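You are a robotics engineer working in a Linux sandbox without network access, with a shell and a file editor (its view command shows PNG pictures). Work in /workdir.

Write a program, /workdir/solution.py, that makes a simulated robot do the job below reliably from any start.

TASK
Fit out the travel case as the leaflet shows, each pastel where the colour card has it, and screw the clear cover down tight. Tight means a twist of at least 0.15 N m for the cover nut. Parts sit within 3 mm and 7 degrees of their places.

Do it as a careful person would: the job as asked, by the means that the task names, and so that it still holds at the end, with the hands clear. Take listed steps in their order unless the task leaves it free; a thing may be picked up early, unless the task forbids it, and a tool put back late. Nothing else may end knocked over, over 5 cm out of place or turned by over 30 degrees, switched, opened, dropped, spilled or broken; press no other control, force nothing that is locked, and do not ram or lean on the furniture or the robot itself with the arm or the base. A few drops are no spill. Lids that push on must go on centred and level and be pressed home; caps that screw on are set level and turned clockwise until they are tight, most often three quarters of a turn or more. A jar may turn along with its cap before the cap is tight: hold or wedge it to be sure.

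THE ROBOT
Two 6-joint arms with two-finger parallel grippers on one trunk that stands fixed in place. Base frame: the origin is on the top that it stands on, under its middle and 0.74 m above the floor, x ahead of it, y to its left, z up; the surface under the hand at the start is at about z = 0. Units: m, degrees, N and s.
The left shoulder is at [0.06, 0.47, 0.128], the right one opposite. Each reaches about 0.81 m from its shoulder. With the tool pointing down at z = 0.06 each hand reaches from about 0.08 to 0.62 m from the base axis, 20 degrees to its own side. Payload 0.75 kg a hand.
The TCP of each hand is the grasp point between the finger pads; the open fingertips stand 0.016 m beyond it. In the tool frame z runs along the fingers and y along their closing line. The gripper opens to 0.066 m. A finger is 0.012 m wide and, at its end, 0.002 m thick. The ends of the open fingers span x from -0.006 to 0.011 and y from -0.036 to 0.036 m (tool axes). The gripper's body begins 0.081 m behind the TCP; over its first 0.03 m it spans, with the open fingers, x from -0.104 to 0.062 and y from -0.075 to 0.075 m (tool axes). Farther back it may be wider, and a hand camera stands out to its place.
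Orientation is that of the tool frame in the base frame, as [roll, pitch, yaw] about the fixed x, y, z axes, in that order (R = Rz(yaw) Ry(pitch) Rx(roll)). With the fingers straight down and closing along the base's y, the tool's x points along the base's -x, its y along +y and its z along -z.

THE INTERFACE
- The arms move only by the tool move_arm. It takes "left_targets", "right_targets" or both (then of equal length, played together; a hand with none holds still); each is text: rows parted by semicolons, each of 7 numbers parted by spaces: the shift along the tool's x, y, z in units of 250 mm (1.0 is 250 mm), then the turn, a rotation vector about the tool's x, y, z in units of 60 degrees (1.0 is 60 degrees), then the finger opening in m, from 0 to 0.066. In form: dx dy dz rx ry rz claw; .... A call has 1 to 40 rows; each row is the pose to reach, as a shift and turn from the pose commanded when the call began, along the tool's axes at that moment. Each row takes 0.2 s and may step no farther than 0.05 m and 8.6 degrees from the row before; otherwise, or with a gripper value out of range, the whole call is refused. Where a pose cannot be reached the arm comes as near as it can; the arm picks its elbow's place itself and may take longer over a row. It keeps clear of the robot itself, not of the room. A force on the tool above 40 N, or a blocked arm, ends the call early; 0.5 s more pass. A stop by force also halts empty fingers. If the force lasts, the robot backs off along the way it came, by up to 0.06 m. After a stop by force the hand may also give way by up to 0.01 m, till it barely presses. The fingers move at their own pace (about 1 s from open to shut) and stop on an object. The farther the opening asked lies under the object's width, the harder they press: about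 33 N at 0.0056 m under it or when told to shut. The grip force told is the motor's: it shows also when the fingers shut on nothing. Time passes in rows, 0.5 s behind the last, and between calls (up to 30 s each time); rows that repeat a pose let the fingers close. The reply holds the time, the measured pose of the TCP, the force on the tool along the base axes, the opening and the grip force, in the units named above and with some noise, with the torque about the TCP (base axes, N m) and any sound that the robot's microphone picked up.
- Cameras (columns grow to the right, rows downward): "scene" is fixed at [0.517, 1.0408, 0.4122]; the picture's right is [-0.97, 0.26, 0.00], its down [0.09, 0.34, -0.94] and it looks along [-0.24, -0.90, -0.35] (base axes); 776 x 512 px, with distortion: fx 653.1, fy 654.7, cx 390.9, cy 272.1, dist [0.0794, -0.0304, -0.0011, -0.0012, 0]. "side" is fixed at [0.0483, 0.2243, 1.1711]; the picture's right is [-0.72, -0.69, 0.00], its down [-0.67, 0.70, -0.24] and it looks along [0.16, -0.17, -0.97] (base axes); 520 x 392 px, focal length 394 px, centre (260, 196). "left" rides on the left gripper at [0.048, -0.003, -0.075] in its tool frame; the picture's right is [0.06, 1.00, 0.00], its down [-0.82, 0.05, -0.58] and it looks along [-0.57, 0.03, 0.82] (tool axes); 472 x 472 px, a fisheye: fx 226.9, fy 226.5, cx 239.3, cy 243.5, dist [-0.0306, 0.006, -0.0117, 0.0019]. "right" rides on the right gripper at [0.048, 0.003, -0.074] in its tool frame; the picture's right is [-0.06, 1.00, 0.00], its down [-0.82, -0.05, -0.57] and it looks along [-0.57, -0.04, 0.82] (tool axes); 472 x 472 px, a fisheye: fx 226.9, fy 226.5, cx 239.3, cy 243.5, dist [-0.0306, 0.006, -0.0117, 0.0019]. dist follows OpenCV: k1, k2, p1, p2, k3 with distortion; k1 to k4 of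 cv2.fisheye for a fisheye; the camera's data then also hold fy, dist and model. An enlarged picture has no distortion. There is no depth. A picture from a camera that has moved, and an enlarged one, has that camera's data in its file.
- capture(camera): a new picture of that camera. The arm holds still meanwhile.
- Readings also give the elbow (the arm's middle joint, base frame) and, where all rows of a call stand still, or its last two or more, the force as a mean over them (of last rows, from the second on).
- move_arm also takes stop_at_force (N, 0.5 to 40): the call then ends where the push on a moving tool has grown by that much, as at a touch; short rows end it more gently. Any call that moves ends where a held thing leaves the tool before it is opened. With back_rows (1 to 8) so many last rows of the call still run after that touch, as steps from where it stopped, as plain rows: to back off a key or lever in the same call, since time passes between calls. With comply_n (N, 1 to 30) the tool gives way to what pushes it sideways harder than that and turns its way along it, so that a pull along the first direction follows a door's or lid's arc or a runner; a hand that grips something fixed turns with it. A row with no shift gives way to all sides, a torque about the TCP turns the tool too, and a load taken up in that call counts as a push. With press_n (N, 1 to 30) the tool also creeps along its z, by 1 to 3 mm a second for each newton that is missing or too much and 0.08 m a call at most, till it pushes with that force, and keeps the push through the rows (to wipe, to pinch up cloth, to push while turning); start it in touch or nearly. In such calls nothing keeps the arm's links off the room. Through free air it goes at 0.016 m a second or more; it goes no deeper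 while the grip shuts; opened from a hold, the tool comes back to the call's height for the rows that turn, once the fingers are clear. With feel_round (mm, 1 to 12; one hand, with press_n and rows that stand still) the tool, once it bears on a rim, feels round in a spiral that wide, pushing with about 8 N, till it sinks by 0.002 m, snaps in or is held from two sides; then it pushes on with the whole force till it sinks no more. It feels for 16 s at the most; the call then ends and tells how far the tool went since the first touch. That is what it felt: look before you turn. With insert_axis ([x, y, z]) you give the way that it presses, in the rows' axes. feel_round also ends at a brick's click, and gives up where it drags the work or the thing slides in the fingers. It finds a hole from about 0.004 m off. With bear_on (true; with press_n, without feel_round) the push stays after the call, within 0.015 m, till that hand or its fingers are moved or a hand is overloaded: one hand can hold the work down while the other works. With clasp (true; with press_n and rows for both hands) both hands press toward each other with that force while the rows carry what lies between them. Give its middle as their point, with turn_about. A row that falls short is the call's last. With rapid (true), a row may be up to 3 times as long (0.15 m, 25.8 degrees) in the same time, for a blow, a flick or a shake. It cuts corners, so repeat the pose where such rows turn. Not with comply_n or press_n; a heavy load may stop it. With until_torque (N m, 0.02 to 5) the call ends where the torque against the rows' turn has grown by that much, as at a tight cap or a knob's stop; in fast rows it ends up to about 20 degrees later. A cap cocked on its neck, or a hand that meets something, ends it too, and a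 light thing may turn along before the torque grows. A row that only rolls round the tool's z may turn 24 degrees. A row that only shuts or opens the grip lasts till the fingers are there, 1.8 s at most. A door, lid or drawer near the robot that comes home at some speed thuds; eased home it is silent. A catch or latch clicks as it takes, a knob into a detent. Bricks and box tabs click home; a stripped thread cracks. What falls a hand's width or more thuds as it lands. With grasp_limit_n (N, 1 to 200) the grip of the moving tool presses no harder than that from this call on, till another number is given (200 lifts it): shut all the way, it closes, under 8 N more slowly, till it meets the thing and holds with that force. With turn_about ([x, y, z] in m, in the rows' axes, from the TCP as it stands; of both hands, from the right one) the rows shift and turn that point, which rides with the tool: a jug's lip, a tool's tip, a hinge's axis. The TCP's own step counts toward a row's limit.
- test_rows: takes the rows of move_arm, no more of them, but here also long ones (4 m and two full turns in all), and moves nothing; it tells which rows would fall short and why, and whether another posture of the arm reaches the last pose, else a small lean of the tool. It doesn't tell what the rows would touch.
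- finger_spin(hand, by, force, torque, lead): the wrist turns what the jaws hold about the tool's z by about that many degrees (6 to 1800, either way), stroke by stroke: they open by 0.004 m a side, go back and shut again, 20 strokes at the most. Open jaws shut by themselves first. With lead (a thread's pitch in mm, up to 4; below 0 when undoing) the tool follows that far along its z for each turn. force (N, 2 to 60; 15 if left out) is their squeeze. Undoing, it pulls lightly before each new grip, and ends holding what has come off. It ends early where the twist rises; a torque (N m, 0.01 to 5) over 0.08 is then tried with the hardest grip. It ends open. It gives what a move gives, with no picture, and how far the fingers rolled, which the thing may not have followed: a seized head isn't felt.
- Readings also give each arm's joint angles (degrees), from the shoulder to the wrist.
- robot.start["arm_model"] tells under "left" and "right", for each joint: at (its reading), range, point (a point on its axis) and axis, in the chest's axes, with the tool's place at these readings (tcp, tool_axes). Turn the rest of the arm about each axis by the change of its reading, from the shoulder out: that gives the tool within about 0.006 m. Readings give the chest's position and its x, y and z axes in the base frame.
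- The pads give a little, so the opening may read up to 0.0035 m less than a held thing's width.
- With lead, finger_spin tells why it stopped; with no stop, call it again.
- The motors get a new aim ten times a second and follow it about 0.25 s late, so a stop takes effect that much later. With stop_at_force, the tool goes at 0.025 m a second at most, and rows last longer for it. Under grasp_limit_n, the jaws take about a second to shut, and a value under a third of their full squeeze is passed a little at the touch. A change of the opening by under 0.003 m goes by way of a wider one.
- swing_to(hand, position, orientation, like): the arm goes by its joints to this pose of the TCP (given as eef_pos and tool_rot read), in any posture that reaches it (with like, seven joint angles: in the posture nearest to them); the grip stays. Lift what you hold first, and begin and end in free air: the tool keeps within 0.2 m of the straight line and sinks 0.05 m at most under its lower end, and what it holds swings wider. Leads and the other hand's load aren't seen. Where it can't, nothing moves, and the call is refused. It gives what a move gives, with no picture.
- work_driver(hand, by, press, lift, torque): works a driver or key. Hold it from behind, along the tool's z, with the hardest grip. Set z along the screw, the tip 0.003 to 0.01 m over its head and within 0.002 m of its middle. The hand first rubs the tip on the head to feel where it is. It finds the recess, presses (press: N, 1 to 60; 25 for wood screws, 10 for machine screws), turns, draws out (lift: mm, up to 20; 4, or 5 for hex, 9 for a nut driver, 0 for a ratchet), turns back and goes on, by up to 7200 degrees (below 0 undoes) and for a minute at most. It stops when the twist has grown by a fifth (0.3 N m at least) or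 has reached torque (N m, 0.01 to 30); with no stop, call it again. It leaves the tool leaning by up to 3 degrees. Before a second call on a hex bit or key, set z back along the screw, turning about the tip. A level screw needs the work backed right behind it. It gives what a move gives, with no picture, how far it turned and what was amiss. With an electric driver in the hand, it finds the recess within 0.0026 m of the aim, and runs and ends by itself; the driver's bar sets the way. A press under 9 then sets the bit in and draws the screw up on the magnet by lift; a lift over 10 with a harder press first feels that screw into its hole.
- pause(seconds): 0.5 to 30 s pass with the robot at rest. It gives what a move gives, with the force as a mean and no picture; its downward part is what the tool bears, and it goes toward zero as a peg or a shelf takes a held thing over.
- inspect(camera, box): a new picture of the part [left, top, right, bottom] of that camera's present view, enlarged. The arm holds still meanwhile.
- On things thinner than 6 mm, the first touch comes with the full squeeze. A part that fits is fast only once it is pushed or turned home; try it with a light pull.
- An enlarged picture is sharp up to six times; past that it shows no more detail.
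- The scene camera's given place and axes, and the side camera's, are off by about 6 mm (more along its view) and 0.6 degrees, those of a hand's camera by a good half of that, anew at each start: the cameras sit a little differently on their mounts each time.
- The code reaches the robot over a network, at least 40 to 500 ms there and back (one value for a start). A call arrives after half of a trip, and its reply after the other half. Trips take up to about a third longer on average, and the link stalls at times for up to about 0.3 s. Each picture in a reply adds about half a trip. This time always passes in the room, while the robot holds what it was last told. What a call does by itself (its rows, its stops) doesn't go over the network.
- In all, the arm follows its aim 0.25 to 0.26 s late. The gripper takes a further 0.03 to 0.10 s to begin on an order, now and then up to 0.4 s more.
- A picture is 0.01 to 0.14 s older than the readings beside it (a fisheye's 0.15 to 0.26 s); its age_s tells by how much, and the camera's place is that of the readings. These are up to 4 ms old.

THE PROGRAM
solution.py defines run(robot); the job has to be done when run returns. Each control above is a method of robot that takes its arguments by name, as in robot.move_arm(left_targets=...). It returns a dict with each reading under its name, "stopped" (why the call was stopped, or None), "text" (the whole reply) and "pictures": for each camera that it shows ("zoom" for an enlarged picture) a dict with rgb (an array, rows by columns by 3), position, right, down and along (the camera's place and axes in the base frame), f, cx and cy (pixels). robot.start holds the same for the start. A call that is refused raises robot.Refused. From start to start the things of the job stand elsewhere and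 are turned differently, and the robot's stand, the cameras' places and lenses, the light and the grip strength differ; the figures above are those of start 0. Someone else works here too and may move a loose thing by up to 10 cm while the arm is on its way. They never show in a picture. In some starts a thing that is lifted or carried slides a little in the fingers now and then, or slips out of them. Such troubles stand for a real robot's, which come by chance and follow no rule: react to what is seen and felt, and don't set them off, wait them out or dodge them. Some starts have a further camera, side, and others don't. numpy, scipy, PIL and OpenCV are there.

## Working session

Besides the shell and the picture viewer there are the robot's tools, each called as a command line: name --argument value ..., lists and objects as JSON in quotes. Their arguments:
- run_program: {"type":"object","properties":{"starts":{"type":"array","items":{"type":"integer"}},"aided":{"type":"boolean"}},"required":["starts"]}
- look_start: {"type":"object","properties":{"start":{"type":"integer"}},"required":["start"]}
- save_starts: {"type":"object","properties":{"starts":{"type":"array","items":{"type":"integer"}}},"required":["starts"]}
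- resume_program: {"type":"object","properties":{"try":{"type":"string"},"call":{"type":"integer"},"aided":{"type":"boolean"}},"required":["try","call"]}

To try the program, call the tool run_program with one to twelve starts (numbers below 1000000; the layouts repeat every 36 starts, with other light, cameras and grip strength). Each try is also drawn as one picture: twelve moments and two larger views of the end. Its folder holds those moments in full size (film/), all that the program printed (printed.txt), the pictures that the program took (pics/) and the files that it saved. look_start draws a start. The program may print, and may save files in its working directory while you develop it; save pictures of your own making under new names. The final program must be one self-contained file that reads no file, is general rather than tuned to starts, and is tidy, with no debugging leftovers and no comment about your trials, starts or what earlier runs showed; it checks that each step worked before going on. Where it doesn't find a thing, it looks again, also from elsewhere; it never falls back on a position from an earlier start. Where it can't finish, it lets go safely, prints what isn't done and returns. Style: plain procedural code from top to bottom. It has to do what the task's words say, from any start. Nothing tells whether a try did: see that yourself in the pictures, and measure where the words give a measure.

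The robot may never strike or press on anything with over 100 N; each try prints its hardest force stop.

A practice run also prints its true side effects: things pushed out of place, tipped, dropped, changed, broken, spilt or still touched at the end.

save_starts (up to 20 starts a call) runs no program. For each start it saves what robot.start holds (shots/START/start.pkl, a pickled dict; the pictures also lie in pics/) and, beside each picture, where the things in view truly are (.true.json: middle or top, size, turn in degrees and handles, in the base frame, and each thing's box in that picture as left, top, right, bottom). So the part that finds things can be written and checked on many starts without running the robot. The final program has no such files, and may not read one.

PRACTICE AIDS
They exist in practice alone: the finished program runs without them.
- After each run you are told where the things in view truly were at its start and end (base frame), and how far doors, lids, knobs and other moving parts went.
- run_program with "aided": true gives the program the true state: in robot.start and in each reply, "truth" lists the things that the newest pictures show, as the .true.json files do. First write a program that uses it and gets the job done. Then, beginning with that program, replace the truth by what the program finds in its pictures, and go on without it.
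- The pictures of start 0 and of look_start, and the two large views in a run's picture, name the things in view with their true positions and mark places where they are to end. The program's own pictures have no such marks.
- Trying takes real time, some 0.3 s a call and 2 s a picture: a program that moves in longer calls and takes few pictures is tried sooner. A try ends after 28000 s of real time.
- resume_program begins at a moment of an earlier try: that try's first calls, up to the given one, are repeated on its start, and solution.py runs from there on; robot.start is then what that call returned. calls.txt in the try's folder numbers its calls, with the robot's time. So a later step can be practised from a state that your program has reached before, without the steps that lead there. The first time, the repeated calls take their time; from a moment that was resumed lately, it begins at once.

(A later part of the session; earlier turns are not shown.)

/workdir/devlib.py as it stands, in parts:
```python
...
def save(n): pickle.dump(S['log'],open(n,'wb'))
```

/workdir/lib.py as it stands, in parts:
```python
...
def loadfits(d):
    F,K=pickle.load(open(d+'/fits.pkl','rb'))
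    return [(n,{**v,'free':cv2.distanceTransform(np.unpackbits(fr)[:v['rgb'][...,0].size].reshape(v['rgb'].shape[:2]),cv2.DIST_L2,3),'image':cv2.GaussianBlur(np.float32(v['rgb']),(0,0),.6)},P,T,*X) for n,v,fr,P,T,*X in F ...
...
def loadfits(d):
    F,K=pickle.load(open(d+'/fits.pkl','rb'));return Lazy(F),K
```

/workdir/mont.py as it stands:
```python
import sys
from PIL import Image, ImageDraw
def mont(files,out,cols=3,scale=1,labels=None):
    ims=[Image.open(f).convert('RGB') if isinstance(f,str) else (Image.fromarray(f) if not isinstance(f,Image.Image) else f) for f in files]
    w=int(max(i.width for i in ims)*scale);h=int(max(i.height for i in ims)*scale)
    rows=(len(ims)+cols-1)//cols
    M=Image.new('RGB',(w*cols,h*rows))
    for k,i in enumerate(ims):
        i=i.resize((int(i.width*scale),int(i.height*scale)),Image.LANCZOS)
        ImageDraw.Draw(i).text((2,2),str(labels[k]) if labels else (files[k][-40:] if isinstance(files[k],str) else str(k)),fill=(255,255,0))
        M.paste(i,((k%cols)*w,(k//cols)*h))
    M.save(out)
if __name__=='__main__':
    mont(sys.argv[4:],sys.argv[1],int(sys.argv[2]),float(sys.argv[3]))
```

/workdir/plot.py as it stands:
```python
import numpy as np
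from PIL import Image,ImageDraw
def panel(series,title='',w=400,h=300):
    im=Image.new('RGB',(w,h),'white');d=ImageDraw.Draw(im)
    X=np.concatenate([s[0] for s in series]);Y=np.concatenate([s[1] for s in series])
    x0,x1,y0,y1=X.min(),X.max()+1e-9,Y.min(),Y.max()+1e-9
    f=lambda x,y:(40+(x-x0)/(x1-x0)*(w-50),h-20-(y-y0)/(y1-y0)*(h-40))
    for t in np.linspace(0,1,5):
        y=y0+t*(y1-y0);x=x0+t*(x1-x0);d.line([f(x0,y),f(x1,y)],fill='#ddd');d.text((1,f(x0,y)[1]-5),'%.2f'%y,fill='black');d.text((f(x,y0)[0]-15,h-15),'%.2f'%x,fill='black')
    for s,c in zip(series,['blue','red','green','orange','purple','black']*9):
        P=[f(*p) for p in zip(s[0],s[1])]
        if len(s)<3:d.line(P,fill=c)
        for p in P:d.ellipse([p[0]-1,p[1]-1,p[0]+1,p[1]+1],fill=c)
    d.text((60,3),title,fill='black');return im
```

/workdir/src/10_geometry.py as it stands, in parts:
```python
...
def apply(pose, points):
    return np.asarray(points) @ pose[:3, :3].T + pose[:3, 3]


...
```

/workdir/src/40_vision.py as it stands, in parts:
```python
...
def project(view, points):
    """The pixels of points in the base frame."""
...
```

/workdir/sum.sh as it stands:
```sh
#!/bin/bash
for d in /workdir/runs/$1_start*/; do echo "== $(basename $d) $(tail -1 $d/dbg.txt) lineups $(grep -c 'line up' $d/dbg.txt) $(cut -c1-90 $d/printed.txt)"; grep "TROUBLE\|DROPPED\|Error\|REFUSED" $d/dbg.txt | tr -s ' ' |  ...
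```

run_program --starts '[1008,3026,14418,15141,15862,16583,17304,18026,18747,19468,20190,20911]'

```text
start 1008: the program ran to its end; ended at 2108 s after 1100 calls; force stops 0; side effects: none; picture: runs/040_start1008/film.png
truly, at the start (base frame, m): case divider middle [0.196, 0.1, 0.015], turned 0.0 degrees; case divider middle [0.23, 0.1, 0.015], turned 0.0 degrees; case divider middle [0.264, 0.1, 0.015], turned 0.0 degrees; yellow half stick middle [0.561, 0.019, 0.008], turned 74.0 degrees; orange half stick middle [0.168, -0.309, 0.008], turned -111.0 degrees; red half stick middle [0.49, -0.204, 0.008], turned -102.0 degrees; pink half stick middle [0.494, -0.292, 0.008], turned -10.0 degrees; purple half stick middle [0.143, 0.161, 0.008], turned 84.0 degrees; blue half stick middle [0.325, -0.266, 0.012], turned -77.0 degrees; teal half stick middle [0.496, -0.099, 0.008], turned -132.0 degrees; green half stick middle [0.397, -0.412, 0.008], turned 96.0 degrees; brown half stick middle [0.132, -0.104, 0.008], turned 31.0 degrees; white half stick middle [0.243, -0.042, 0.008], turned 173.0 degrees; grey half stick middle [0.397, -0.294, 0.012], turned 73.0 degrees; black half stick middle [0.182, -0.178, 0.008], turned 30.0 degrees; clear case cover middle [0.294, 0.458, 0.011], turned -86.0 degrees
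truly, at the end (base frame, m): case divider middle [0.386, 0.035, 0.018], turned 90.0 degrees; case divider middle [0.386, 0.101, 0.018], turned 90.0 degrees; case divider middle [0.386, 0.167, 0.018], turned 90.0 degrees; yellow half stick middle [0.421, 0.199, 0.018], turned 90.0 degrees; orange half stick middle [0.387, 0.199, 0.018], turned -90.0 degrees; red half stick middle [0.353, 0.2, 0.018], turned -90.0 degrees; pink half stick middle [0.42, 0.134, 0.018], turned -90.0 degrees; purple half stick middle [0.386, 0.133, 0.018], turned 89.0 degrees; blue half stick middle [0.352, 0.134, 0.018], turned -90.0 degrees; teal half stick middle [0.421, 0.067, 0.018], turned -90.0 degrees; green half stick middle [0.387, 0.069, 0.018], turned -90.0 degrees; brown half stick middle [0.352, 0.068, 0.018], turned 90.0 degrees; white half stick middle [0.421, 0.001, 0.018], turned 90.0 degrees; grey half stick middle [0.386, 0.002, 0.018], turned 90.0 degrees; black half stick middle [0.352, 0.001, 0.018], turned 90.0 degrees; clear case cover middle [0.386, 0.1, 0.041], turned -90.0 degrees

start 3026: the program ran to its end; ended at 2288 s after 1180 calls; force stops 0; side effects: none; picture: runs/040_start3026/film.png
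truly, at the start (base frame, m): case divider middle [0.196, 0.0, 0.015], turned 0.0 degrees; case divider middle [0.23, 0.0, 0.015], turned 0.0 degrees; case divider middle [0.264, 0.0, 0.015], turned 0.0 degrees; yellow half stick middle [0.492, -0.309, 0.008], turned 21.0 degrees; orange half stick middle [0.311, -0.373, 0.012], turned 59.0 degrees; red half stick middle [0.126, -0.102, 0.008], turned 1.0 degrees; pink half stick middle [0.353, -0.494, 0.008], turned 165.0 degrees; purple half stick middle [0.261, -0.304, 0.012], turned 171.0 degrees; blue half stick middle [0.109, -0.266, 0.008], turned -2.0 degrees; teal half stick middle [0.274, -0.218, 0.012], turned 115.0 degrees; green half stick middle [0.335, -0.202, 0.012], turned -180.0 degrees; brown half stick middle [0.216, -0.492, 0.008], turned 133.0 degrees; white half stick middle [0.068, -0.097, 0.008], turned 120.0 degrees; grey half stick middle [0.563, -0.45, 0.008], turned 123.0 degrees; black half stick middle [0.492, -0.244, 0.008], turned -44.0 degrees; clear case cover middle [0.326, 0.388, 0.011], turned -169.0 degrees
truly, at the end (base frame, m): case divider middle [0.385, -0.066, 0.018], turned -90.0 degrees; case divider middle [0.385, 0.0, 0.018], turned -90.0 degrees; case divider middle [0.386, 0.066, 0.018], turned 90.0 degrees; yellow half stick middle [0.42, 0.098, 0.018], turned -90.0 degrees; orange half stick middle [0.386, 0.099, 0.018], turned -90.0 degrees; red half stick middle [0.351, 0.099, 0.018], turned -91.0 degrees; pink half stick middle [0.419, 0.032, 0.018], turned -90.0 degrees; purple half stick middle [0.385, 0.034, 0.018], turned -91.0 degrees; blue half stick middle [0.352, 0.034, 0.018], turned 90.0 degrees; teal half stick middle [0.419, -0.033, 0.018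], turned 90.0 degrees; green half stick middle [0.386, -0.032, 0.018], turned -90.0 degrees; brown half stick middle [0.352, -0.032, 0.018], turned 90.0 degrees; white half stick middle [0.42, -0.098, 0.018], turned -91.0 degrees; grey half stick middle [0.386, -0.098, 0.018], turned -90.0 degrees; black half stick middle [0.351, -0.098, 0.018], turned 91.0 degrees; clear case cover middle [0.386, 0.001, 0.041], turned -90.0 degrees

start 14418: the program ran to its end; ended at 1769 s after 908 calls; force stops 0; side effects: none; picture: runs/040_start14418/film.png
truly, at the start (base frame, m): case divider middle [0.196, 0.1, 0.015], turned 0.0 degrees; case divider middle [0.23, 0.1, 0.015], turned 0.0 degrees; case divider middle [0.264, 0.1, 0.015], turned 0.0 degrees; yellow half stick middle [0.422, -0.301, 0.012], turned -69.0 degrees; orange half stick middle [0.426, -0.384, 0.008], turned -153.0 degrees; red half stick middle [0.266, -0.26, 0.012], turned 119.0 degrees; pink half stick middle [0.523, -0.35, 0.008], turned 77.0 degrees; purple half stick middle [0.3, -0.388, 0.008], turned -69.0 degrees; blue half stick middle [0.151, -0.054, 0.008], turned 74.0 degrees; teal half stick middle [0.12, -0.347, 0.008], turned -78.0 degrees; green half stick middle [0.201, -0.08, 0.008], turned 76.0 degrees; brown half stick middle [0.2, -0.302, 0.008], turned -126.0 degrees; white half stick middle [0.099, -0.211, 0.008], turned -116.0 degrees; grey half stick middle [0.518, -0.093, 0.008], turned -76.0 degrees; black half stick middle [0.493, -0.208, 0.008], turned -126.0 degrees; clear case cover middle [0.298, 0.45, 0.011], turned -57.0 degrees
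truly, at the end (base frame, m): case divider middle [0.386, 0.033, 0.018], turned 90.0 degrees; case divider middle [0.387, 0.099, 0.018], turned 90.0 degrees; case divider middle [0.387, 0.165, 0.018], turned 90.0 degrees; yellow half stick middle [0.421, 0.198, 0.018], turned -90.0 degrees; orange half stick middle [0.386, 0.198, 0.018], turned -90.0 degrees; red half stick middle [0.353, 0.198, 0.018], turned 90.0 degrees; pink half stick middle [0.421, 0.131, 0.018], turned 90.0 degrees; purple half stick middle [0.387, 0.131, 0.018], turned -90.0 degrees; blue half stick middle [0.353, 0.132, 0.018], turned 90.0 degrees; teal half stick middle [0.421, 0.066, 0.018], turned 90.0 degrees; green half stick middle [0.386, 0.067, 0.018], turned 90.0 degrees; brown half stick middle [0.353, 0.067, 0.018], turned -90.0 degrees; white half stick middle [0.42, 0.0, 0.018], turned -90.0 degrees; grey half stick middle [0.387, 0.001, 0.018], turned -90.0 degrees; black half stick middle [0.352, 0.0, 0.018], turned -90.0 degrees; clear case cover middle [0.386, 0.098, 0.041], turned -90.0 degrees

start 15141: the program ran to its end; ended at 1885 s after 924 calls; force stops 0; side effects: none; picture: runs/040_start15141/film.png
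truly, at the start (base frame, m): case divider middle [0.196, 0.1, 0.015], turned 0.0 degrees; case divider middle [0.23, 0.1, 0.015], turned 0.0 degrees; case divider middle [0.264, 0.1, 0.015], turned 0.0 degrees; yellow half stick middle [0.491, 0.132, 0.008], turned 99.0 degrees; orange half stick middle [0.317, -0.395, 0.008], turned -44.0 degrees; red half stick middle [0.139, 0.062, 0.008], turned 178.0 degrees; pink half stick middle [0.515, -0.309, 0.008], turned -163.0 degrees; purple half stick middle [0.494, -0.187, 0.008], turned -128.0 degrees; blue half stick middle [0.421, -0.374, 0.008], turned 161.0 degrees; teal half stick middle [0.322, -0.199, 0.012], turned 133.0 degrees; green half stick middle [0.174, -0.301, 0.008], turned 176.0 degrees; brown half stick middle [0.137, -0.113, 0.008], turned 32.0 degrees; white half stick middle [0.374, -0.273, 0.012], turned -145.0 degrees; grey half stick middle [0.522, 0.01, 0.008], turned -7.0 degrees; black half stick middle [0.165, -0.231, 0.008], turned -18.0 degrees; clear case cover middle [0.324, 0.407, 0.011], turned 11.0 degrees
truly, at the end (base frame, m): case divider middle [0.386, 0.035, 0.018], turned 90.0 degrees; case divider middle [0.387, 0.1, 0.018], turned 90.0 degrees; case divider middle [0.386, 0.167, 0.018], turned 90.0 degrees; yellow half stick middle [0.421, 0.199, 0.018], turned 90.0 degrees; orange half stick middle [0.387, 0.199, 0.018], turned -90.0 degrees; red half stick middle [0.353, 0.199, 0.018], turned 90.0 degrees; pink half stick middle [0.42, 0.133, 0.018], turned -90.0 degrees; purple half stick middle [0.387, 0.133, 0.018], turned -90.0 degrees; blue half stick middle [0.352, 0.134, 0.018], turned 90.0 degrees; teal half stick middle [0.419, 0.067, 0.018], turned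 -90.0 degrees; green half stick middle [0.386, 0.067, 0.018], turned 90.0 degrees; brown half stick middle [0.353, 0.069, 0.018], turned 90.0 degrees; white half stick middle [0.421, 0.002, 0.018], turned -91.0 degrees; grey half stick middle [0.386, 0.001, 0.018], turned -88.0 degrees; black half stick middle [0.352, 0.001, 0.018], turned 90.0 degrees; clear case cover middle [0.386, 0.1, 0.041], turned -90.0 degrees

start 15862: the program ran to its end; ended at 1662 s after 788 calls; force stops 0; side effects: none; picture: runs/040_start15862/film.png
truly, at the start (base frame, m): case divider middle [0.146, 0.15, 0.015], turned 0.0 degrees; case divider middle [0.18, 0.15, 0.015], turned 0.0 degrees; case divider middle [0.214, 0.15, 0.015], turned 0.0 degrees; yellow half stick middle [0.314, -0.089, 0.012], turned -94.0 degrees; orange half stick middle [0.449, -0.03, 0.008], turned 94.0 degrees; red half stick middle [0.469, 0.078, 0.008], turned -170.0 degrees; pink half stick middle [0.348, -0.346, 0.008], turned 127.0 degrees; purple half stick middle [0.144, 0.009, 0.008], turned -57.0 degrees; blue half stick middle [0.309, -0.148, 0.012], turned -128.0 degrees; teal half stick middle [0.202, -0.353, 0.008], turned 97.0 degrees; green half stick middle [0.156, -0.261, 0.008], turned 177.0 degrees; brown half stick middle [0.078, -0.136, 0.008], turned -56.0 degrees; white half stick middle [0.433, -0.266, 0.008], turned 108.0 degrees; grey half stick middle [0.077, 0.182, 0.008], turned -132.0 degrees; black half stick middle [0.367, -0.209, 0.012], turned 55.0 degrees; clear case cover middle [0.326, 0.531, 0.011], turned -87.0 degrees
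truly, at the end (base frame, m): case divider middle [0.335, 0.085, 0.018], turned 89.0 degrees; case divider middle [0.336, 0.151, 0.018], turned 90.0 degrees; case divider middle [0.336, 0.217, 0.018], turned 90.0 degrees; yellow half stick middle [0.37, 0.249, 0.018], turned -91.0 degrees; orange half stick middle [0.337, 0.249, 0.018], turned -90.0 degrees; red half stick middle [0.302, 0.251, 0.018], turned -91.0 degrees; pink half stick middle [0.371, 0.183, 0.018], turned 90.0 degrees; purple half stick middle [0.337, 0.183, 0.018], turned -91.0 degrees; blue half stick middle [0.302, 0.183, 0.018], turned -90.0 degrees; teal half stick middle [0.37, 0.118, 0.018], turned -90.0 degrees; green half stick middle [0.336, 0.117, 0.018], turned 89.0 degrees; brown half stick middle [0.302, 0.119, 0.018], turned -91.0 degrees; white half stick middle [0.369, 0.051, 0.018], turned 89.0 degrees; grey half stick middle [0.335, 0.051, 0.018], turned -90.0 degrees; black half stick middle [0.302, 0.053, 0.018], turned 89.0 degrees; clear case cover middle [0.336, 0.151, 0.041], turned -91.0 degrees

start 16583: the program ran to its end; ended at 2259 s after 1115 calls; force stops 0; side effects: none; picture: runs/040_start16583/film.png
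truly, at the start (base frame, m): case divider middle [0.196, 0.1, 0.015], turned 0.0 degrees; case divider middle [0.23, 0.1, 0.015], turned 0.0 degrees; case divider middle [0.264, 0.1, 0.015], turned 0.0 degrees; yellow half stick middle [0.242, -0.047, 0.008], turned -57.0 degrees; orange half stick middle [0.177, -0.324, 0.008], turned -142.0 degrees; red half stick middle [0.112, 0.015, 0.008], turned 20.0 degrees; pink half stick middle [0.509, -0.178, 0.008], turned 116.0 degrees; purple half stick middle [0.266, -0.395, 0.008], turned 127.0 degrees; blue half stick middle [0.349, -0.265, 0.012], turned -83.0 degrees; teal half stick middle [0.52, -0.29, 0.008], turned 46.0 degrees; green half stick middle [0.498, -0.076, 0.008], turned -59.0 degrees; brown half stick middle [0.111, -0.135, 0.008], turned -178.0 degrees; white half stick middle [0.338, -0.169, 0.012], turned -55.0 degrees; grey half stick middle [0.271, -0.207, 0.012], turned -113.0 degrees; black half stick middle [0.146, -0.238, 0.008], turned -170.0 degrees; clear case cover middle [0.368, 0.463, 0.011], turned -149.0 degrees
truly, at the end (base frame, m): case divider middle [0.385, 0.035, 0.018], turned 90.0 degrees; case divider middle [0.385, 0.101, 0.018], turned 90.0 degrees; case divider middle [0.385, 0.167, 0.018], turned 90.0 degrees; yellow half stick middle [0.42, 0.2, 0.018], turned -90.0 degrees; orange half stick middle [0.386, 0.199, 0.018], turned -90.0 degrees; red half stick middle [0.351, 0.2, 0.018], turned -90.0 degrees; pink half stick middle [0.419, 0.134, 0.018], turned 90.0 degrees; purple half stick middle [0.386, 0.133, 0.018], turned 90.0 degrees; blue half stick middle [0.352, 0.133, 0.018], turned -90.0 degrees; teal half stick middle [0.42, 0.069, 0.018],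 turned 90.0 degrees; green half stick middle [0.385, 0.068, 0.018], turned -90.0 degrees; brown half stick middle [0.351, 0.069, 0.018], turned 90.0 degrees; white half stick middle [0.419, 0.003, 0.018], turned -90.0 degrees; grey half stick middle [0.386, 0.002, 0.018], turned -90.0 degrees; black half stick middle [0.351, 0.002, 0.018], turned -90.0 degrees; clear case cover middle [0.385, 0.101, 0.041], turned -90.0 degrees

start 17304: the program ran to its end; ended at 2268 s after 1095 calls; force stops 0; side effects: none; picture: runs/040_start17304/film.png
truly, at the start (base frame, m): case divider middle [0.196, 0.1, 0.015], turned 0.0 degrees; case divider middle [0.23, 0.1, 0.015], turned 0.0 degrees; case divider middle [0.264, 0.1, 0.015], turned 0.0 degrees; yellow half stick middle [0.257, -0.302, 0.012], turned 79.0 degrees; orange half stick middle [0.297, -0.313, 0.012], turned -72.0 degrees; red half stick middle [0.496, -0.118, 0.008], turned 121.0 degrees; pink half stick middle [0.371, -0.395, 0.008], turned -180.0 degrees; purple half stick middle [0.394, -0.166, 0.012], turned -134.0 degrees; blue half stick middle [0.29, -0.41, 0.008], turned 8.0 degrees; teal half stick middle [0.49, -0.269, 0.008], turned 10.0 degrees; green half stick middle [0.067, -0.127, 0.008], turned 38.0 degrees; brown half stick middle [0.145, -0.09, 0.008], turned 94.0 degrees; white half stick middle [0.208, -0.225, 0.008], turned -12.0 degrees; grey half stick middle [0.472, -0.365, 0.008], turned -88.0 degrees; black half stick middle [0.359, -0.268, 0.012], turned 141.0 degrees; clear case cover middle [0.32, 0.465, 0.011], turned 36.0 degrees
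truly, at the end (base frame, m): case divider middle [0.386, 0.035, 0.018], turned 90.0 degrees; case divider middle [0.386, 0.101, 0.018], turned 90.0 degrees; case divider middle [0.386, 0.167, 0.018], turned 90.0 degrees; yellow half stick middle [0.421, 0.2, 0.018], turned 90.0 degrees; orange half stick middle [0.387, 0.201, 0.018], turned -90.0 degrees; red half stick middle [0.352, 0.201, 0.018], turned 90.0 degrees; pink half stick middle [0.421, 0.133, 0.018], turned -90.0 degrees; purple half stick middle [0.387, 0.133, 0.018], turned -90.0 degrees; blue half stick middle [0.353, 0.133, 0.018], turned 90.0 degrees; teal half stick middle [0.42, 0.068, 0.018], turned 90.0 degrees; green half stick middle [0.386, 0.069, 0.018], turned 89.0 degrees; brown half stick middle [0.351, 0.069, 0.018], turned 90.0 degrees; white half stick middle [0.421, 0.003, 0.018], turned 90.0 degrees; grey half stick middle [0.386, 0.003, 0.018], turned -90.0 degrees; black half stick middle [0.353, 0.003, 0.018], turned -90.0 degrees; clear case cover middle [0.387, 0.1, 0.041], turned 90.0 degrees

start 18026: the program ran to its end; ended at 1568 s after 824 calls; force stops 0; side effects: none; picture: runs/040_start18026/film.png
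truly, at the start (base frame, m): case divider middle [0.196, 0.15, 0.015], turned 0.0 degrees; case divider middle [0.23, 0.15, 0.015], turned 0.0 degrees; case divider middle [0.264, 0.15, 0.015], turned 0.0 degrees; yellow half stick middle [0.106, 0.059, 0.008], turned 80.0 degrees; orange half stick middle [0.157, 0.067, 0.008], turned 110.0 degrees; red half stick middle [0.236, 0.013, 0.008], turned -33.0 degrees; pink half stick middle [0.351, -0.121, 0.012], turned 149.0 degrees; purple half stick middle [0.407, -0.153, 0.012], turned 76.0 degrees; blue half stick middle [0.503, 0.01, 0.008], turned -99.0 degrees; teal half stick middle [0.507, -0.268, 0.008], turned -160.0 degrees; green half stick middle [0.209, -0.205, 0.008], turned 10.0 degrees; brown half stick middle [0.133, -0.193, 0.008], turned -107.0 degrees; white half stick middle [0.339, -0.358, 0.008], turned -113.0 degrees; grey half stick middle [0.485, -0.126, 0.008], turned -78.0 degrees; black half stick middle [0.151, -0.019, 0.008], turned -1.0 degrees; clear case cover middle [0.278, 0.46, 0.011], turned 6.0 degrees
truly, at the end (base frame, m): case divider middle [0.385, 0.085, 0.018], turned 89.0 degrees; case divider middle [0.385, 0.15, 0.018], turned 90.0 degrees; case divider middle [0.385, 0.217, 0.018], turned 90.0 degrees; yellow half stick middle [0.42, 0.25, 0.018], turned 89.0 degrees; orange half stick middle [0.386, 0.25, 0.018], turned 90.0 degrees; red half stick middle [0.352, 0.251, 0.018], turned -90.0 degrees; pink half stick middle [0.42, 0.183, 0.018], turned -90.0 degrees; purple half stick middle [0.386, 0.183, 0.018], turned 90.0 degrees; blue half stick middle [0.352, 0.184, 0.018], turned 89.0 degrees; teal half stick middle [0.419, 0.117, 0.018], turned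 -90.0 degrees; green half stick middle [0.385, 0.118, 0.018], turned 89.0 degrees; brown half stick middle [0.351, 0.117, 0.018], turned 90.0 degrees; white half stick middle [0.419, 0.052, 0.018], turned 89.0 degrees; grey half stick middle [0.385, 0.052, 0.018], turned -91.0 degrees; black half stick middle [0.351, 0.052, 0.018], turned -91.0 degrees; clear case cover middle [0.385, 0.149, 0.041], turned -90.0 degrees

start 18747: the program ran to its end; ended at 1731 s after 910 calls; force stops 0; side effects: none; picture: runs/040_start18747/film.png
truly, at the start (base frame, m): case divider middle [0.196, 0.1, 0.015], turned 0.0 degrees; case divider middle [0.23, 0.1, 0.015], turned 0.0 degrees; case divider middle [0.264, 0.1, 0.015], turned 0.0 degrees; yellow half stick middle [0.407, -0.13, 0.012], turned 42.0 degrees; orange half stick middle [0.502, -0.203, 0.008], turned -119.0 degrees; red half stick middle [0.118, 0.087, 0.008], turned 174.0 degrees; pink half stick middle [0.508, -0.324, 0.008], turned 85.0 degrees; purple half stick middle [0.167, -0.028, 0.008], turned 120.0 degrees; blue half stick middle [0.354, -0.391, 0.008], turned -116.0 degrees; teal half stick middle [0.253, -0.154, 0.012], turned 97.0 degrees; green half stick middle [0.241, -0.027, 0.008], turned -77.0 degrees; brown half stick middle [0.234, -0.381, 0.008], turned -27.0 degrees; white half stick middle [0.122, -0.245, 0.008], turned 108.0 degrees; grey half stick middle [0.505, 0.095, 0.008], turned 95.0 degrees; black half stick middle [0.411, -0.251, 0.012], turned 171.0 degrees; clear case cover middle [0.383, 0.448, 0.011], turned -97.0 degrees
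truly, at the end (base frame, m): case divider middle [0.385, 0.033, 0.018], turned 90.0 degrees; case divider middle [0.385, 0.099, 0.018], turned 90.0 degrees; case divider middle [0.385, 0.164, 0.018], turned 90.0 degrees; yellow half stick middle [0.419, 0.197, 0.018], turned 90.0 degrees; orange half stick middle [0.386, 0.197, 0.018], turned -90.0 degrees; red half stick middle [0.352, 0.197, 0.018], turned 90.0 degrees; pink half stick middle [0.419, 0.131, 0.018], turned 91.0 degrees; purple half stick middle [0.385, 0.131, 0.018], turned 90.0 degrees; blue half stick middle [0.351, 0.132, 0.018], turned -91.0 degrees; teal half stick middle [0.419, 0.066, 0.018], turned 91.0 degrees; green half stick middle [0.385, 0.066, 0.018], turned -90.0 degrees; brown half stick middle [0.351, 0.066, 0.018], turned -90.0 degrees; white half stick middle [0.418, -0.001, 0.018], turned 90.0 degrees; grey half stick middle [0.384, 0.001, 0.018], turned 90.0 degrees; black half stick middle [0.351, 0.001, 0.018], turned -90.0 degrees; clear case cover middle [0.385, 0.098, 0.041], turned -90.0 degrees

start 19468: the program ran to its end; ended at 1711 s after 907 calls; force stops 0; side effects: none; picture: runs/040_start19468/film.png
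truly, at the start (base frame, m): case divider middle [0.196, 0.1, 0.015], turned 0.0 degrees; case divider middle [0.23, 0.1, 0.015], turned 0.0 degrees; case divider middle [0.264, 0.1, 0.015], turned 0.0 degrees; yellow half stick middle [0.407, -0.284, 0.012], turned -40.0 degrees; orange half stick middle [0.323, -0.393, 0.008], turned -114.0 degrees; red half stick middle [0.28, -0.151, 0.012], turned -91.0 degrees; pink half stick middle [0.183, -0.326, 0.008], turned -34.0 degrees; purple half stick middle [0.502, -0.239, 0.008], turned -77.0 degrees; blue half stick middle [0.395, -0.23, 0.012], turned 17.0 degrees; teal half stick middle [0.153, -0.219, 0.008], turned -172.0 degrees; green half stick middle [0.121, -0.074, 0.008], turned 93.0 degrees; brown half stick middle [0.262, -0.26, 0.012], turned 173.0 degrees; white half stick middle [0.516, -0.083, 0.008], turned 25.0 degrees; grey half stick middle [0.241, -0.023, 0.008], turned 98.0 degrees; black half stick middle [0.353, -0.29, 0.012], turned -78.0 degrees; clear case cover middle [0.283, 0.451, 0.011], turned -159.0 degrees
truly, at the end (base frame, m): case divider middle [0.384, 0.033, 0.018], turned 90.0 degrees; case divider middle [0.385, 0.099, 0.018], turned 90.0 degrees; case divider middle [0.386, 0.166, 0.018], turned 90.0 degrees; yellow half stick middle [0.421, 0.197, 0.018], turned -90.0 degrees; orange half stick middle [0.386, 0.198, 0.018], turned -90.0 degrees; red half stick middle [0.352, 0.199, 0.018], turned 90.0 degrees; pink half stick middle [0.42, 0.131, 0.018], turned -90.0 degrees; purple half stick middle [0.386, 0.132, 0.018], turned -91.0 degrees; blue half stick middle [0.352, 0.132, 0.018], turned 89.0 degrees; teal half stick middle [0.419, 0.066, 0.018],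 turned 90.0 degrees; green half stick middle [0.384, 0.067, 0.018], turned 90.0 degrees; brown half stick middle [0.351, 0.067, 0.018], turned -91.0 degrees; white half stick middle [0.418, 0.001, 0.018], turned 90.0 degrees; grey half stick middle [0.385, 0.0, 0.018], turned 90.0 degrees; black half stick middle [0.35, 0.001, 0.018], turned -90.0 degrees; clear case cover middle [0.386, 0.099, 0.041], turned -90.0 degrees

start 20190: the program ran to its end; ended at 1724 s after 932 calls; force stops 0; side effects: none; picture: runs/040_start20190/film.png
truly, at the start (base frame, m): case divider middle [0.196, 0.1, 0.015], turned 0.0 degrees; case divider middle [0.23, 0.1, 0.015], turned 0.0 degrees; case divider middle [0.264, 0.1, 0.015], turned 0.0 degrees; yellow half stick middle [0.118, -0.159, 0.008], turned -88.0 degrees; orange half stick middle [0.371, -0.389, 0.008], turned 109.0 degrees; red half stick middle [0.16, -0.051, 0.008], turned -98.0 degrees; pink half stick middle [0.387, -0.138, 0.012], turned -160.0 degrees; purple half stick middle [0.064, -0.089, 0.008], turned 173.0 degrees; blue half stick middle [0.51, -0.381, 0.008], turned -49.0 degrees; teal half stick middle [0.496, -0.145, 0.008], turned -106.0 degrees; green half stick middle [0.408, -0.222, 0.012], turned 82.0 degrees; brown half stick middle [0.168, -0.263, 0.008], turned 19.0 degrees; white half stick middle [0.505, 0.0, 0.008], turned 161.0 degrees; grey half stick middle [0.098, 0.066, 0.008], turned -143.0 degrees; black half stick middle [0.33, -0.246, 0.012], turned -162.0 degrees; clear case cover middle [0.297, 0.437, 0.011], turned 159.0 degrees
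truly, at the end (base frame, m): case divider middle [0.384, 0.032, 0.018], turned 90.0 degrees; case divider middle [0.384, 0.098, 0.018], turned 90.0 degrees; case divider middle [0.383, 0.165, 0.018], turned 90.0 degrees; yellow half stick middle [0.418, 0.199, 0.018], turned -90.0 degrees; orange half stick middle [0.385, 0.198, 0.018], turned 90.0 degrees; red half stick middle [0.35, 0.198, 0.018], turned -90.0 degrees; pink half stick middle [0.418, 0.131, 0.018], turned -89.0 degrees; purple half stick middle [0.385, 0.132, 0.018], turned -90.0 degrees; blue half stick middle [0.35, 0.131, 0.018], turned -90.0 degrees; teal half stick middle [0.417, 0.067, 0.018], turned -90.0 degrees; green half stick middle [0.384, 0.067, 0.018], turned 90.0 degrees; brown half stick middle [0.35, 0.066, 0.018], turned 89.0 degrees; white half stick middle [0.418, 0.001, 0.018], turned 90.0 degrees; grey half stick middle [0.384, 0.0, 0.018], turned -90.0 degrees; black half stick middle [0.35, -0.001, 0.018], turned -90.0 degrees; clear case cover middle [0.384, 0.098, 0.041], turned 90.0 degrees

start 20911: the program ran to its end; ended at 1668 s after 887 calls; force stops 0; side effects: none; picture: runs/040_start20911/film.png
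truly, at the start (base frame, m): case divider middle [0.146, 0.15, 0.015], turned 0.0 degrees; case divider middle [0.18, 0.15, 0.015], turned 0.0 degrees; case divider middle [0.214, 0.15, 0.015], turned 0.0 degrees; yellow half stick middle [0.349, -0.224, 0.012], turned 113.0 degrees; orange half stick middle [0.299, -0.126, 0.012], turned -156.0 degrees; red half stick middle [0.432, -0.288, 0.008], turned 7.0 degrees; pink half stick middle [0.238, -0.076, 0.012], turned -61.0 degrees; purple half stick middle [0.471, 0.097, 0.008], turned 88.0 degrees; blue half stick middle [0.103, -0.299, 0.008], turned 17.0 degrees; teal half stick middle [0.283, -0.23, 0.012], turned -159.0 degrees; green half stick middle [0.255, -0.375, 0.008], turned 32.0 degrees; brown half stick middle [0.492, -0.334, 0.008], turned 0.0 degrees; white half stick middle [0.211, -0.216, 0.012], turned 78.0 degrees; grey half stick middle [0.082, 0.177, 0.008], turned -142.0 degrees; black half stick middle [0.433, -0.089, 0.008], turned -15.0 degrees; clear case cover middle [0.267, 0.488, 0.011], turned 104.0 degrees
truly, at the end (base frame, m): case divider middle [0.334, 0.083, 0.018], turned 90.0 degrees; case divider middle [0.335, 0.149, 0.018], turned 90.0 degrees; case divider middle [0.335, 0.215, 0.018], turned 90.0 degrees; yellow half stick middle [0.369, 0.248, 0.018], turned 90.0 degrees; orange half stick middle [0.335, 0.247, 0.018], turned -91.0 degrees; red half stick middle [0.3, 0.249, 0.018], turned 90.0 degrees; pink half stick middle [0.369, 0.183, 0.018], turned -90.0 degrees; purple half stick middle [0.334, 0.183, 0.018], turned 89.0 degrees; blue half stick middle [0.301, 0.182, 0.018], turned -91.0 degrees; teal half stick middle [0.368, 0.116, 0.018], turned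 90.0 degrees; green half stick middle [0.334, 0.116, 0.018], turned 90.0 degrees; brown half stick middle [0.301, 0.116, 0.018], turned 89.0 degrees; white half stick middle [0.368, 0.051, 0.018], turned 89.0 degrees; grey half stick middle [0.334, 0.049, 0.018], turned -90.0 degrees; black half stick middle [0.3, 0.051, 0.018], turned 90.0 degrees; clear case cover middle [0.335, 0.148, 0.041], turned 89.0 degrees
```

```bash
cd /workdir; ./sum.sh 040 2>&1 | cut -c1-200; cat runs/040_*/printed.txt; grep -h " HB " runs/040_*/dbg.txt | awk '{print $NF}' | python -c "
import sys,numpy as np
a=np.array([float(l) for l in sys.stdin]);print(len(a),np.percentile(a,[50,90,99,99.9,100]))"; grep -H " HB " runs/040_*/dbg.txt | awk '$NF>11' | cut -c6-110 | head -20
```

```text
== 040_start1008 1100 real time 2032 cpu 96 lineups 21 
86 TROUBLE not seated
355 TROUBLE the pastel slipped out of the fingers
355 DROPPED [560.27 11.79 55.88] [560.97 11.72 0.75] 0.0077
== 040_start14418 908 real time 1772 cpu 92 lineups 18 
193 TROUBLE the pastel is not where it was
== 040_start15141 924 real time 1766 cpu 88 lineups 18 
631 TROUBLE dropped in insert 0.3091032002203607
631 TROUBLE the cover slipped out of the fingers
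631 DROPPED [362.76 409.19 68.95] [363.63 408.2 0.26] 0.0
633 TROUBLE stopped in row 1 (left hand): the held thing left the tool; the commanded pose is now the measured
== 040_start15862 788 real time 1583 cpu 78 lineups 18 
== 040_start16583 1115 real time 2166 cpu 91 lineups 18 
321 TROUBLE the fingers missed the pastel
== 040_start17304 1095 real time 2007 cpu 94 lineups 18 
462 TROUBLE the fingers missed the pastel
755 TROUBLE dropped in insert 0.27808582043737107
755 TROUBLE the nut slipped out of the fingers
755 DROPPED [104.01 226.35 72.05] [104.19 224.17 0.13] 0.0
== 040_start18026 824 real time 1542 cpu 80 lineups 19 
== 040_start18747 910 real time 1654 cpu 82 lineups 20 
== 040_start19468 907 real time 1630 cpu 89 lineups 18 
371 TROUBLE the pastel is not where it was
== 040_start20190 932 real time 1675 cpu 90 lineups 21 
303 TROUBLE the pastel does not go home
== 040_start20911 887 real time 1618 cpu 86 lineups 20 
== 040_start3026 1180 real time 2197 cpu 120 lineups 18 
264 TROUBLE the fingers don't get around the pastel
310 TROUBLE the fingers don't get around the pastel
354 TROUBLE the fingers don't get around the pastel
399 TROUBLE the fingers don't get around the pastel
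611 TROUBLE the fingers missed the pastel
5411 [0.9   2.    4.1   5.918 7.1  ]
```

```bash
cd /workdir && awk '$1>=255 && $1<=450' runs/040_start3026/dbg.txt | grep -v "follow\|lower\|travel" | cut -c1-150; awk '$1>=250 && $1<=345' runs/040_start20190/dbg.txt | grep -v "follow\|travel" | cut -c1-110
```

```text
256 fit#57 pastel 0 1.08 [-2.46 -1.24  0.04  0.04 -0.01  1.14]
256    colour [1.  1.  0.3]
264 TROUBLE the fingers don't get around the pastel
298 cover score 187 66
298 STOCK missing ['nut'] [('pastel', 1.36), ('nut', 1.6), ('pastel', 1.2)] 17
298 PLAN pastel 3 of bay 1 2.4 inf
300 fit#58 pastel 0 0.87 [ 6.11 -5.16  0.1   0.02  0.01 -0.09]
300    colour [1.   1.   0.28]
310 TROUBLE the fingers don't get around the pastel
344 cover score 168 65
344 STOCK missing ['nut'] [('pastel', 1.39), ('nut', 1.62), ('pastel', 1.23)] 16
344 PLAN pastel 3 of bay 1 3.5 0.7
346 fit#59 pastel 0 1.13 [ 6.3  -4.98  0.05 -0.1   0.05 -1.28]
346    colour [1.1  1.01 0.29]
354 TROUBLE the fingers don't get around the pastel
388 cover score 164 64
388 STOCK missing ['nut'] [('pastel', 1.4), ('nut', 1.66), ('pastel', 1.1)] 18
388 PLAN pastel 3 of bay 1 3.4 1.7
390 fit#60 pastel 0 1.29 [ 4.31 -5.02 -0.03 -0.05  0.01 -1.27]
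390    colour [1.   1.   0.31]
399 TROUBLE the fingers don't get around the pastel
433 cover score 181 61
433 STOCK missing [] [('pastel', 1.48), ('nut', 1.64), ('nut', 1.15)] 18
433 PLAN pastel 3 of bay 1 1.3 inf
435 fit#61 pastel 0 1.63 [ 0.75 -0.54 -0.15  0.01 -0.03  0.07]
435    colour [1.   1.   0.28]
443 width 0.016
446 fit#62 case 527 0.77 [ 0.41 -0.14  0.03 -0.24  0.06 -0.01]
446 fit#63 held pastel 50 0.66 [-1.25 -0.15  1.69  0.05  0.37  0.15]
446 line up [-1.98  0.04 29.01  0.51  0.3   0.03]
250   lower [ -1.23  -0.63 -22.72] 0.09 1.92 12.7 HB 0.6
251   lower [ -0.97  -1.16 -17.09] -0.25 1.61 7.1 HB 1.6
252   lower [ -1.15   0.81 -13.69] -0.24 -0.41 3.7 HB 1.6
253   lower [ 0.75  0.16 -9.97] -0.25 0.91 -0.0 HB 0.6
254   lower [ 0.8  -0.03 -4.78] -0.17 1.33 -5.2 HB 0.4
255   lower [ 0.17  0.17 -2.59] -0.18 1.75 -7.4 HB 0.4
256   lower [-0.04  0.07 -1.29] -0.19 1.21 -8.7 HB 0.5
257   lower [-0.45  0.77 -1.01] -0.19 1.67 -9.0 HB 0.8
258   lower [-0.38 -1.56  4.32] -0.31 1.43 -14.3 HB 1.7
259 width 0.0161
262 fit#58 case 481 0.73 [ 0.36 -0.1   0.47 -0.12 -0.03  0.01]
262 fit#59 held pastel 47 0.94 [ 0.96  0.08  2.09 -0.05  0.25 -0.21]
262 line up [ 2.47  0.39 27.7  -0.11 -0.09 -0.2 ]
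262   lower [  0.39  -2.53 -27.7 ] 0.2 2.15 21.7 HB 1.4
263   lower [ -0.16   0.61 -18.49] -0.02 1.63 12.5 HB 0.3
264   lower [  0.53   0.48 -12.67] 0.4 1.89 6.7 HB 0.4
265   lower [  0.45   1.41 -10.17] 0.06 2.03 4.2 HB 1.3
266   lower [-0.14  0.2  -9.17] -0.21 1.98 3.2 HB 1.2
267   lower [ 0.47 -0.94 -7.55] -0.38 1.75 1.6 HB 1.0
268   lower [ 0.29 -1.49 -7.64] -0.38 0.25 1.6 HB 1.4
269   lower [ 0.01 -0.1  -6.64] 0.02 1.24 0.6 HB 1.2
270   lower [-0.42  0.83 -6.25] 0.28 7.45 0.3 HB 0.7
271   lower [-0.34  0.94 -6.45] 0.75 3.23 0.5 HB 1.1
272   lower [-0.27  0.47 -6.56] 0.55 0.83 0.6 HB 1.1
273   lower [-0.46  0.38 -6.36] -0.22 7.22 0.4 HB 1.2
274   lower [-0.46  0.48 -6.36] -0.32 4.26 0.4 HB 1.8
274 LEFT pastel 6.4
277 fit#60 case 469 0.73 [ 0.23  0.26  0.41 -0.12  0.08 -0.2 ]
277 fit#61 held pastel 47 0.94 [ 0.84  0.09  1.99 -0.03  0.35 -0.14]
277 line up [-0.9   0.71 25.73 -0.39  0.11 -0.06]
277   lower [  0.68   0.84 -25.74] 0.06 1.68 19.7 HB 1.2
278   lower [ -0.47   0.4  -18.82] 0.54 1.75 12.8 HB 0.5
279   lower [ -0.18  -0.06 -13.9 ] 0.46 1.86 7.9 HB 0.6
280   lower [ -0.15   0.45 -11.  ] 0.12 1.66 5.0 HB 0.6
281   lower [ 0.11 -0.39 -7.68] -0.09 1.8 1.7 HB 0.8
282   lower [-0.39  0.2  -6.99] -0.39 1.39 1.0 HB 0.4
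283   lower [-0.52  0.19 -6.69] -0.43 3.7 0.7 HB 0.2
284   lower [-0.44  0.19 -6.69] -0.06 6.37 0.7 HB 0.2
285   lower [-0.46  0.37 -6.77] 0.41 3.28 0.8 HB 0.9
286   lower [-1.34  0.59 -6.68] 0.25 6.6 0.7 HB 2.1
287   lower [-1.33  0.59 -6.79] 0.35 2.33 0.8 HB 3.5
288   lower [-0.03 -0.09 -6.29] -0.33 0.72 0.3 HB 3.1
289   lower [ 0.05 -0.12 -6.28] -0.06 3.0 0.3 HB 3.0
290   lower [-0.06 -0.08 -6.09] 0.13 8.89 0.1 HB 2.9
290 LEFT pastel 6.1
293 fit#62 case 470 0.78 [-0.36  0.42  0.5   0.02 -0.39  0.13]
293 fit#63 held pastel 47 0.94 [ 0.68  0.08  1.82 -0.01  0.44 -0.09]
293 line up [-1.26 -1.15 25.85  0.1   0.45 -0.34]
293   lower [ -0.97   1.27 -25.86] 0.34 1.77 19.9 HB 1.2
294   lower [ -0.71  -0.68 -16.2 ] 0.05 1.86 10.2 HB 0.8
295   lower [ -1.01  -0.19 -11.3 ] -0.4 1.48 5.3 HB 0.3
296   lower [ 0.36  0.8  -9.49] -0.34 1.35 3.5 HB 1.0
297   lower [ 0.71  0.57 -9.47] 0.2 -0.08 3.5 HB 1.5
298   lower [ 0.11  0.54 -8.47] 0.3 0.62 2.5 HB 1.6
299   lower [ 0.36  0.1  -7.28] 0.09 1.16 1.3 HB 1.7
300   lower [-0.33 -0.47 -6.09] 0.02 2.86 0.1 HB 1.1
301   lower [-0.24 -0.25 -5.69] -0.08 7.66 -0.3 HB 1.0
302   lower [-0.35 -0.15 -5.69] -0.18 7.49 -0.3 HB 0.7
303   lower [-0.23 -0.09 -5.78] 0.02 4.04 -0.2 HB 0.3
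303 LEFT pastel 5.8
303 TROUBLE the pastel does not go home
306 fit#64 held pastel 47 0.96 [ 0.03 -0.03  0.93  0.04  0.72 -0.04]
306   lower [  5.59   1.08 -20.07] 0.3 1.98 18.1 HB 5.7
307   lower [ -3.53  -0.56 -12.47] -0.03 1.73 10.5 HB 1.3
308   lower [-2.83 -0.98 -5.34] -0.13 0.96 3.3 HB 1.5
309   lower [-0.25  0.58 -4.22] -0.08 -0.17 2.2 HB 0.8
310   lower [-0.07  0.65 -2.53] -0.19 0.82 0.5 HB 0.7
311   lower [ 0.21  1.01 -1.25] -0.2 1.07 -0.8 HB 0.7
312   lower [ 0.52  1.58 -0.87] -0.28 5.73 -1.1 HB 1.7
```

```bash
cd /workdir && awk '$1>=345 && $1<=385' runs/040_start20190/dbg.txt | grep -v "follow\|lower" | cut -c1-110; grep "PLAN pastel 3 of bay 1" runs/040_start20190/dbg.txt; cat > t40.py <<'E'
from lib import *
from PIL import Image
ims=[]
F,K=loadfits('runs/040_start20190')
for i in (60,62):
    n,v,P,T,E=F[i+1];z=4;im=cv2.resize(np.uint8(255*(v['rgb']/255)**.6),None,fx=z,fy=z,interpolation=cv2.INTER_CUBIC)
    for Q,col in ((F[i][2],(255,0,0)),(P,(0,255,0))):
        for u in (project(v,Q)+.5)*z: cv2.circle(im,(int(u[0]),int(u[1])),1,col,-1)
    c=(project(v,apply(E,[[0,0,.0166]]))[0]+.5)*z
    ims.append(cv2.getRectSubPix(im,(1400,900),(float(c[0]),float(c[1])-150)))
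Image.fromarray(ims[0]).save('o.png')
E
python t40.py
```

```text
348 cover score 365 53
348 STOCK missing [] [('pastel', 1.67), ('pastel', 1.65), ('pastel', 1.62)] 20
348 PLAN pastel 3 of bay 1 1.9 inf
348 travel left gap 50 0 30
350 fit#65 pastel 0 1.67 [-0.31  0.88  0.55  0.06 -0.05  0.05]
350    colour [1.01 0.91 0.24]
357 width 0.0161
358 travel left gap 23 0 18
360 fit#66 case 489 0.74 [-0.1   0.04 -0.14  0.06 -0.36  0.15]
360 fit#67 held pastel 47 0.91 [1.07 0.1  1.76 0.03 0.72 0.02]
360 line up [ 3.26  0.43 25.66  0.39  0.56 -0.25]
374 LEFT pastel 2.2
378 travel left gap 24 0 14
380 fit#68 case 649 0.76 [-0.1  -0.04  0.12  0.   -0.38  0.01]
380 fit#69 case 591 0.9 [ 0.   -0.08  0.06 -0.03  0.26  0.28]
380 fit#70 seated pastel[0.96, 0.72] 122 0.96 [ 0.56 -0.11  0.39 -0.38 -0.06  0.18]
380 fit#71 seated pastel[0.96, 0.72] 122 0.96 [ 0.56 -0.11  0.39 -0.38 -0.06  0.18]
380 SEAT pastel 0.96 [ 0.56 -0.11  0.39 -0.38 -0.06  0.18]
380 PLAN pastel 1 of bay 2 3.4 0.7
381 travel right gap 71 0 8
383 fit#72 pastel 0 1.71 [-0.49 -0.69 -0.33  0.    0.02  0.26]
383    colour [0.25 0.42 0.96]
247 PLAN pastel 3 of bay 1 1.8 inf
348 PLAN pastel 3 of bay 1 1.9 inf
```

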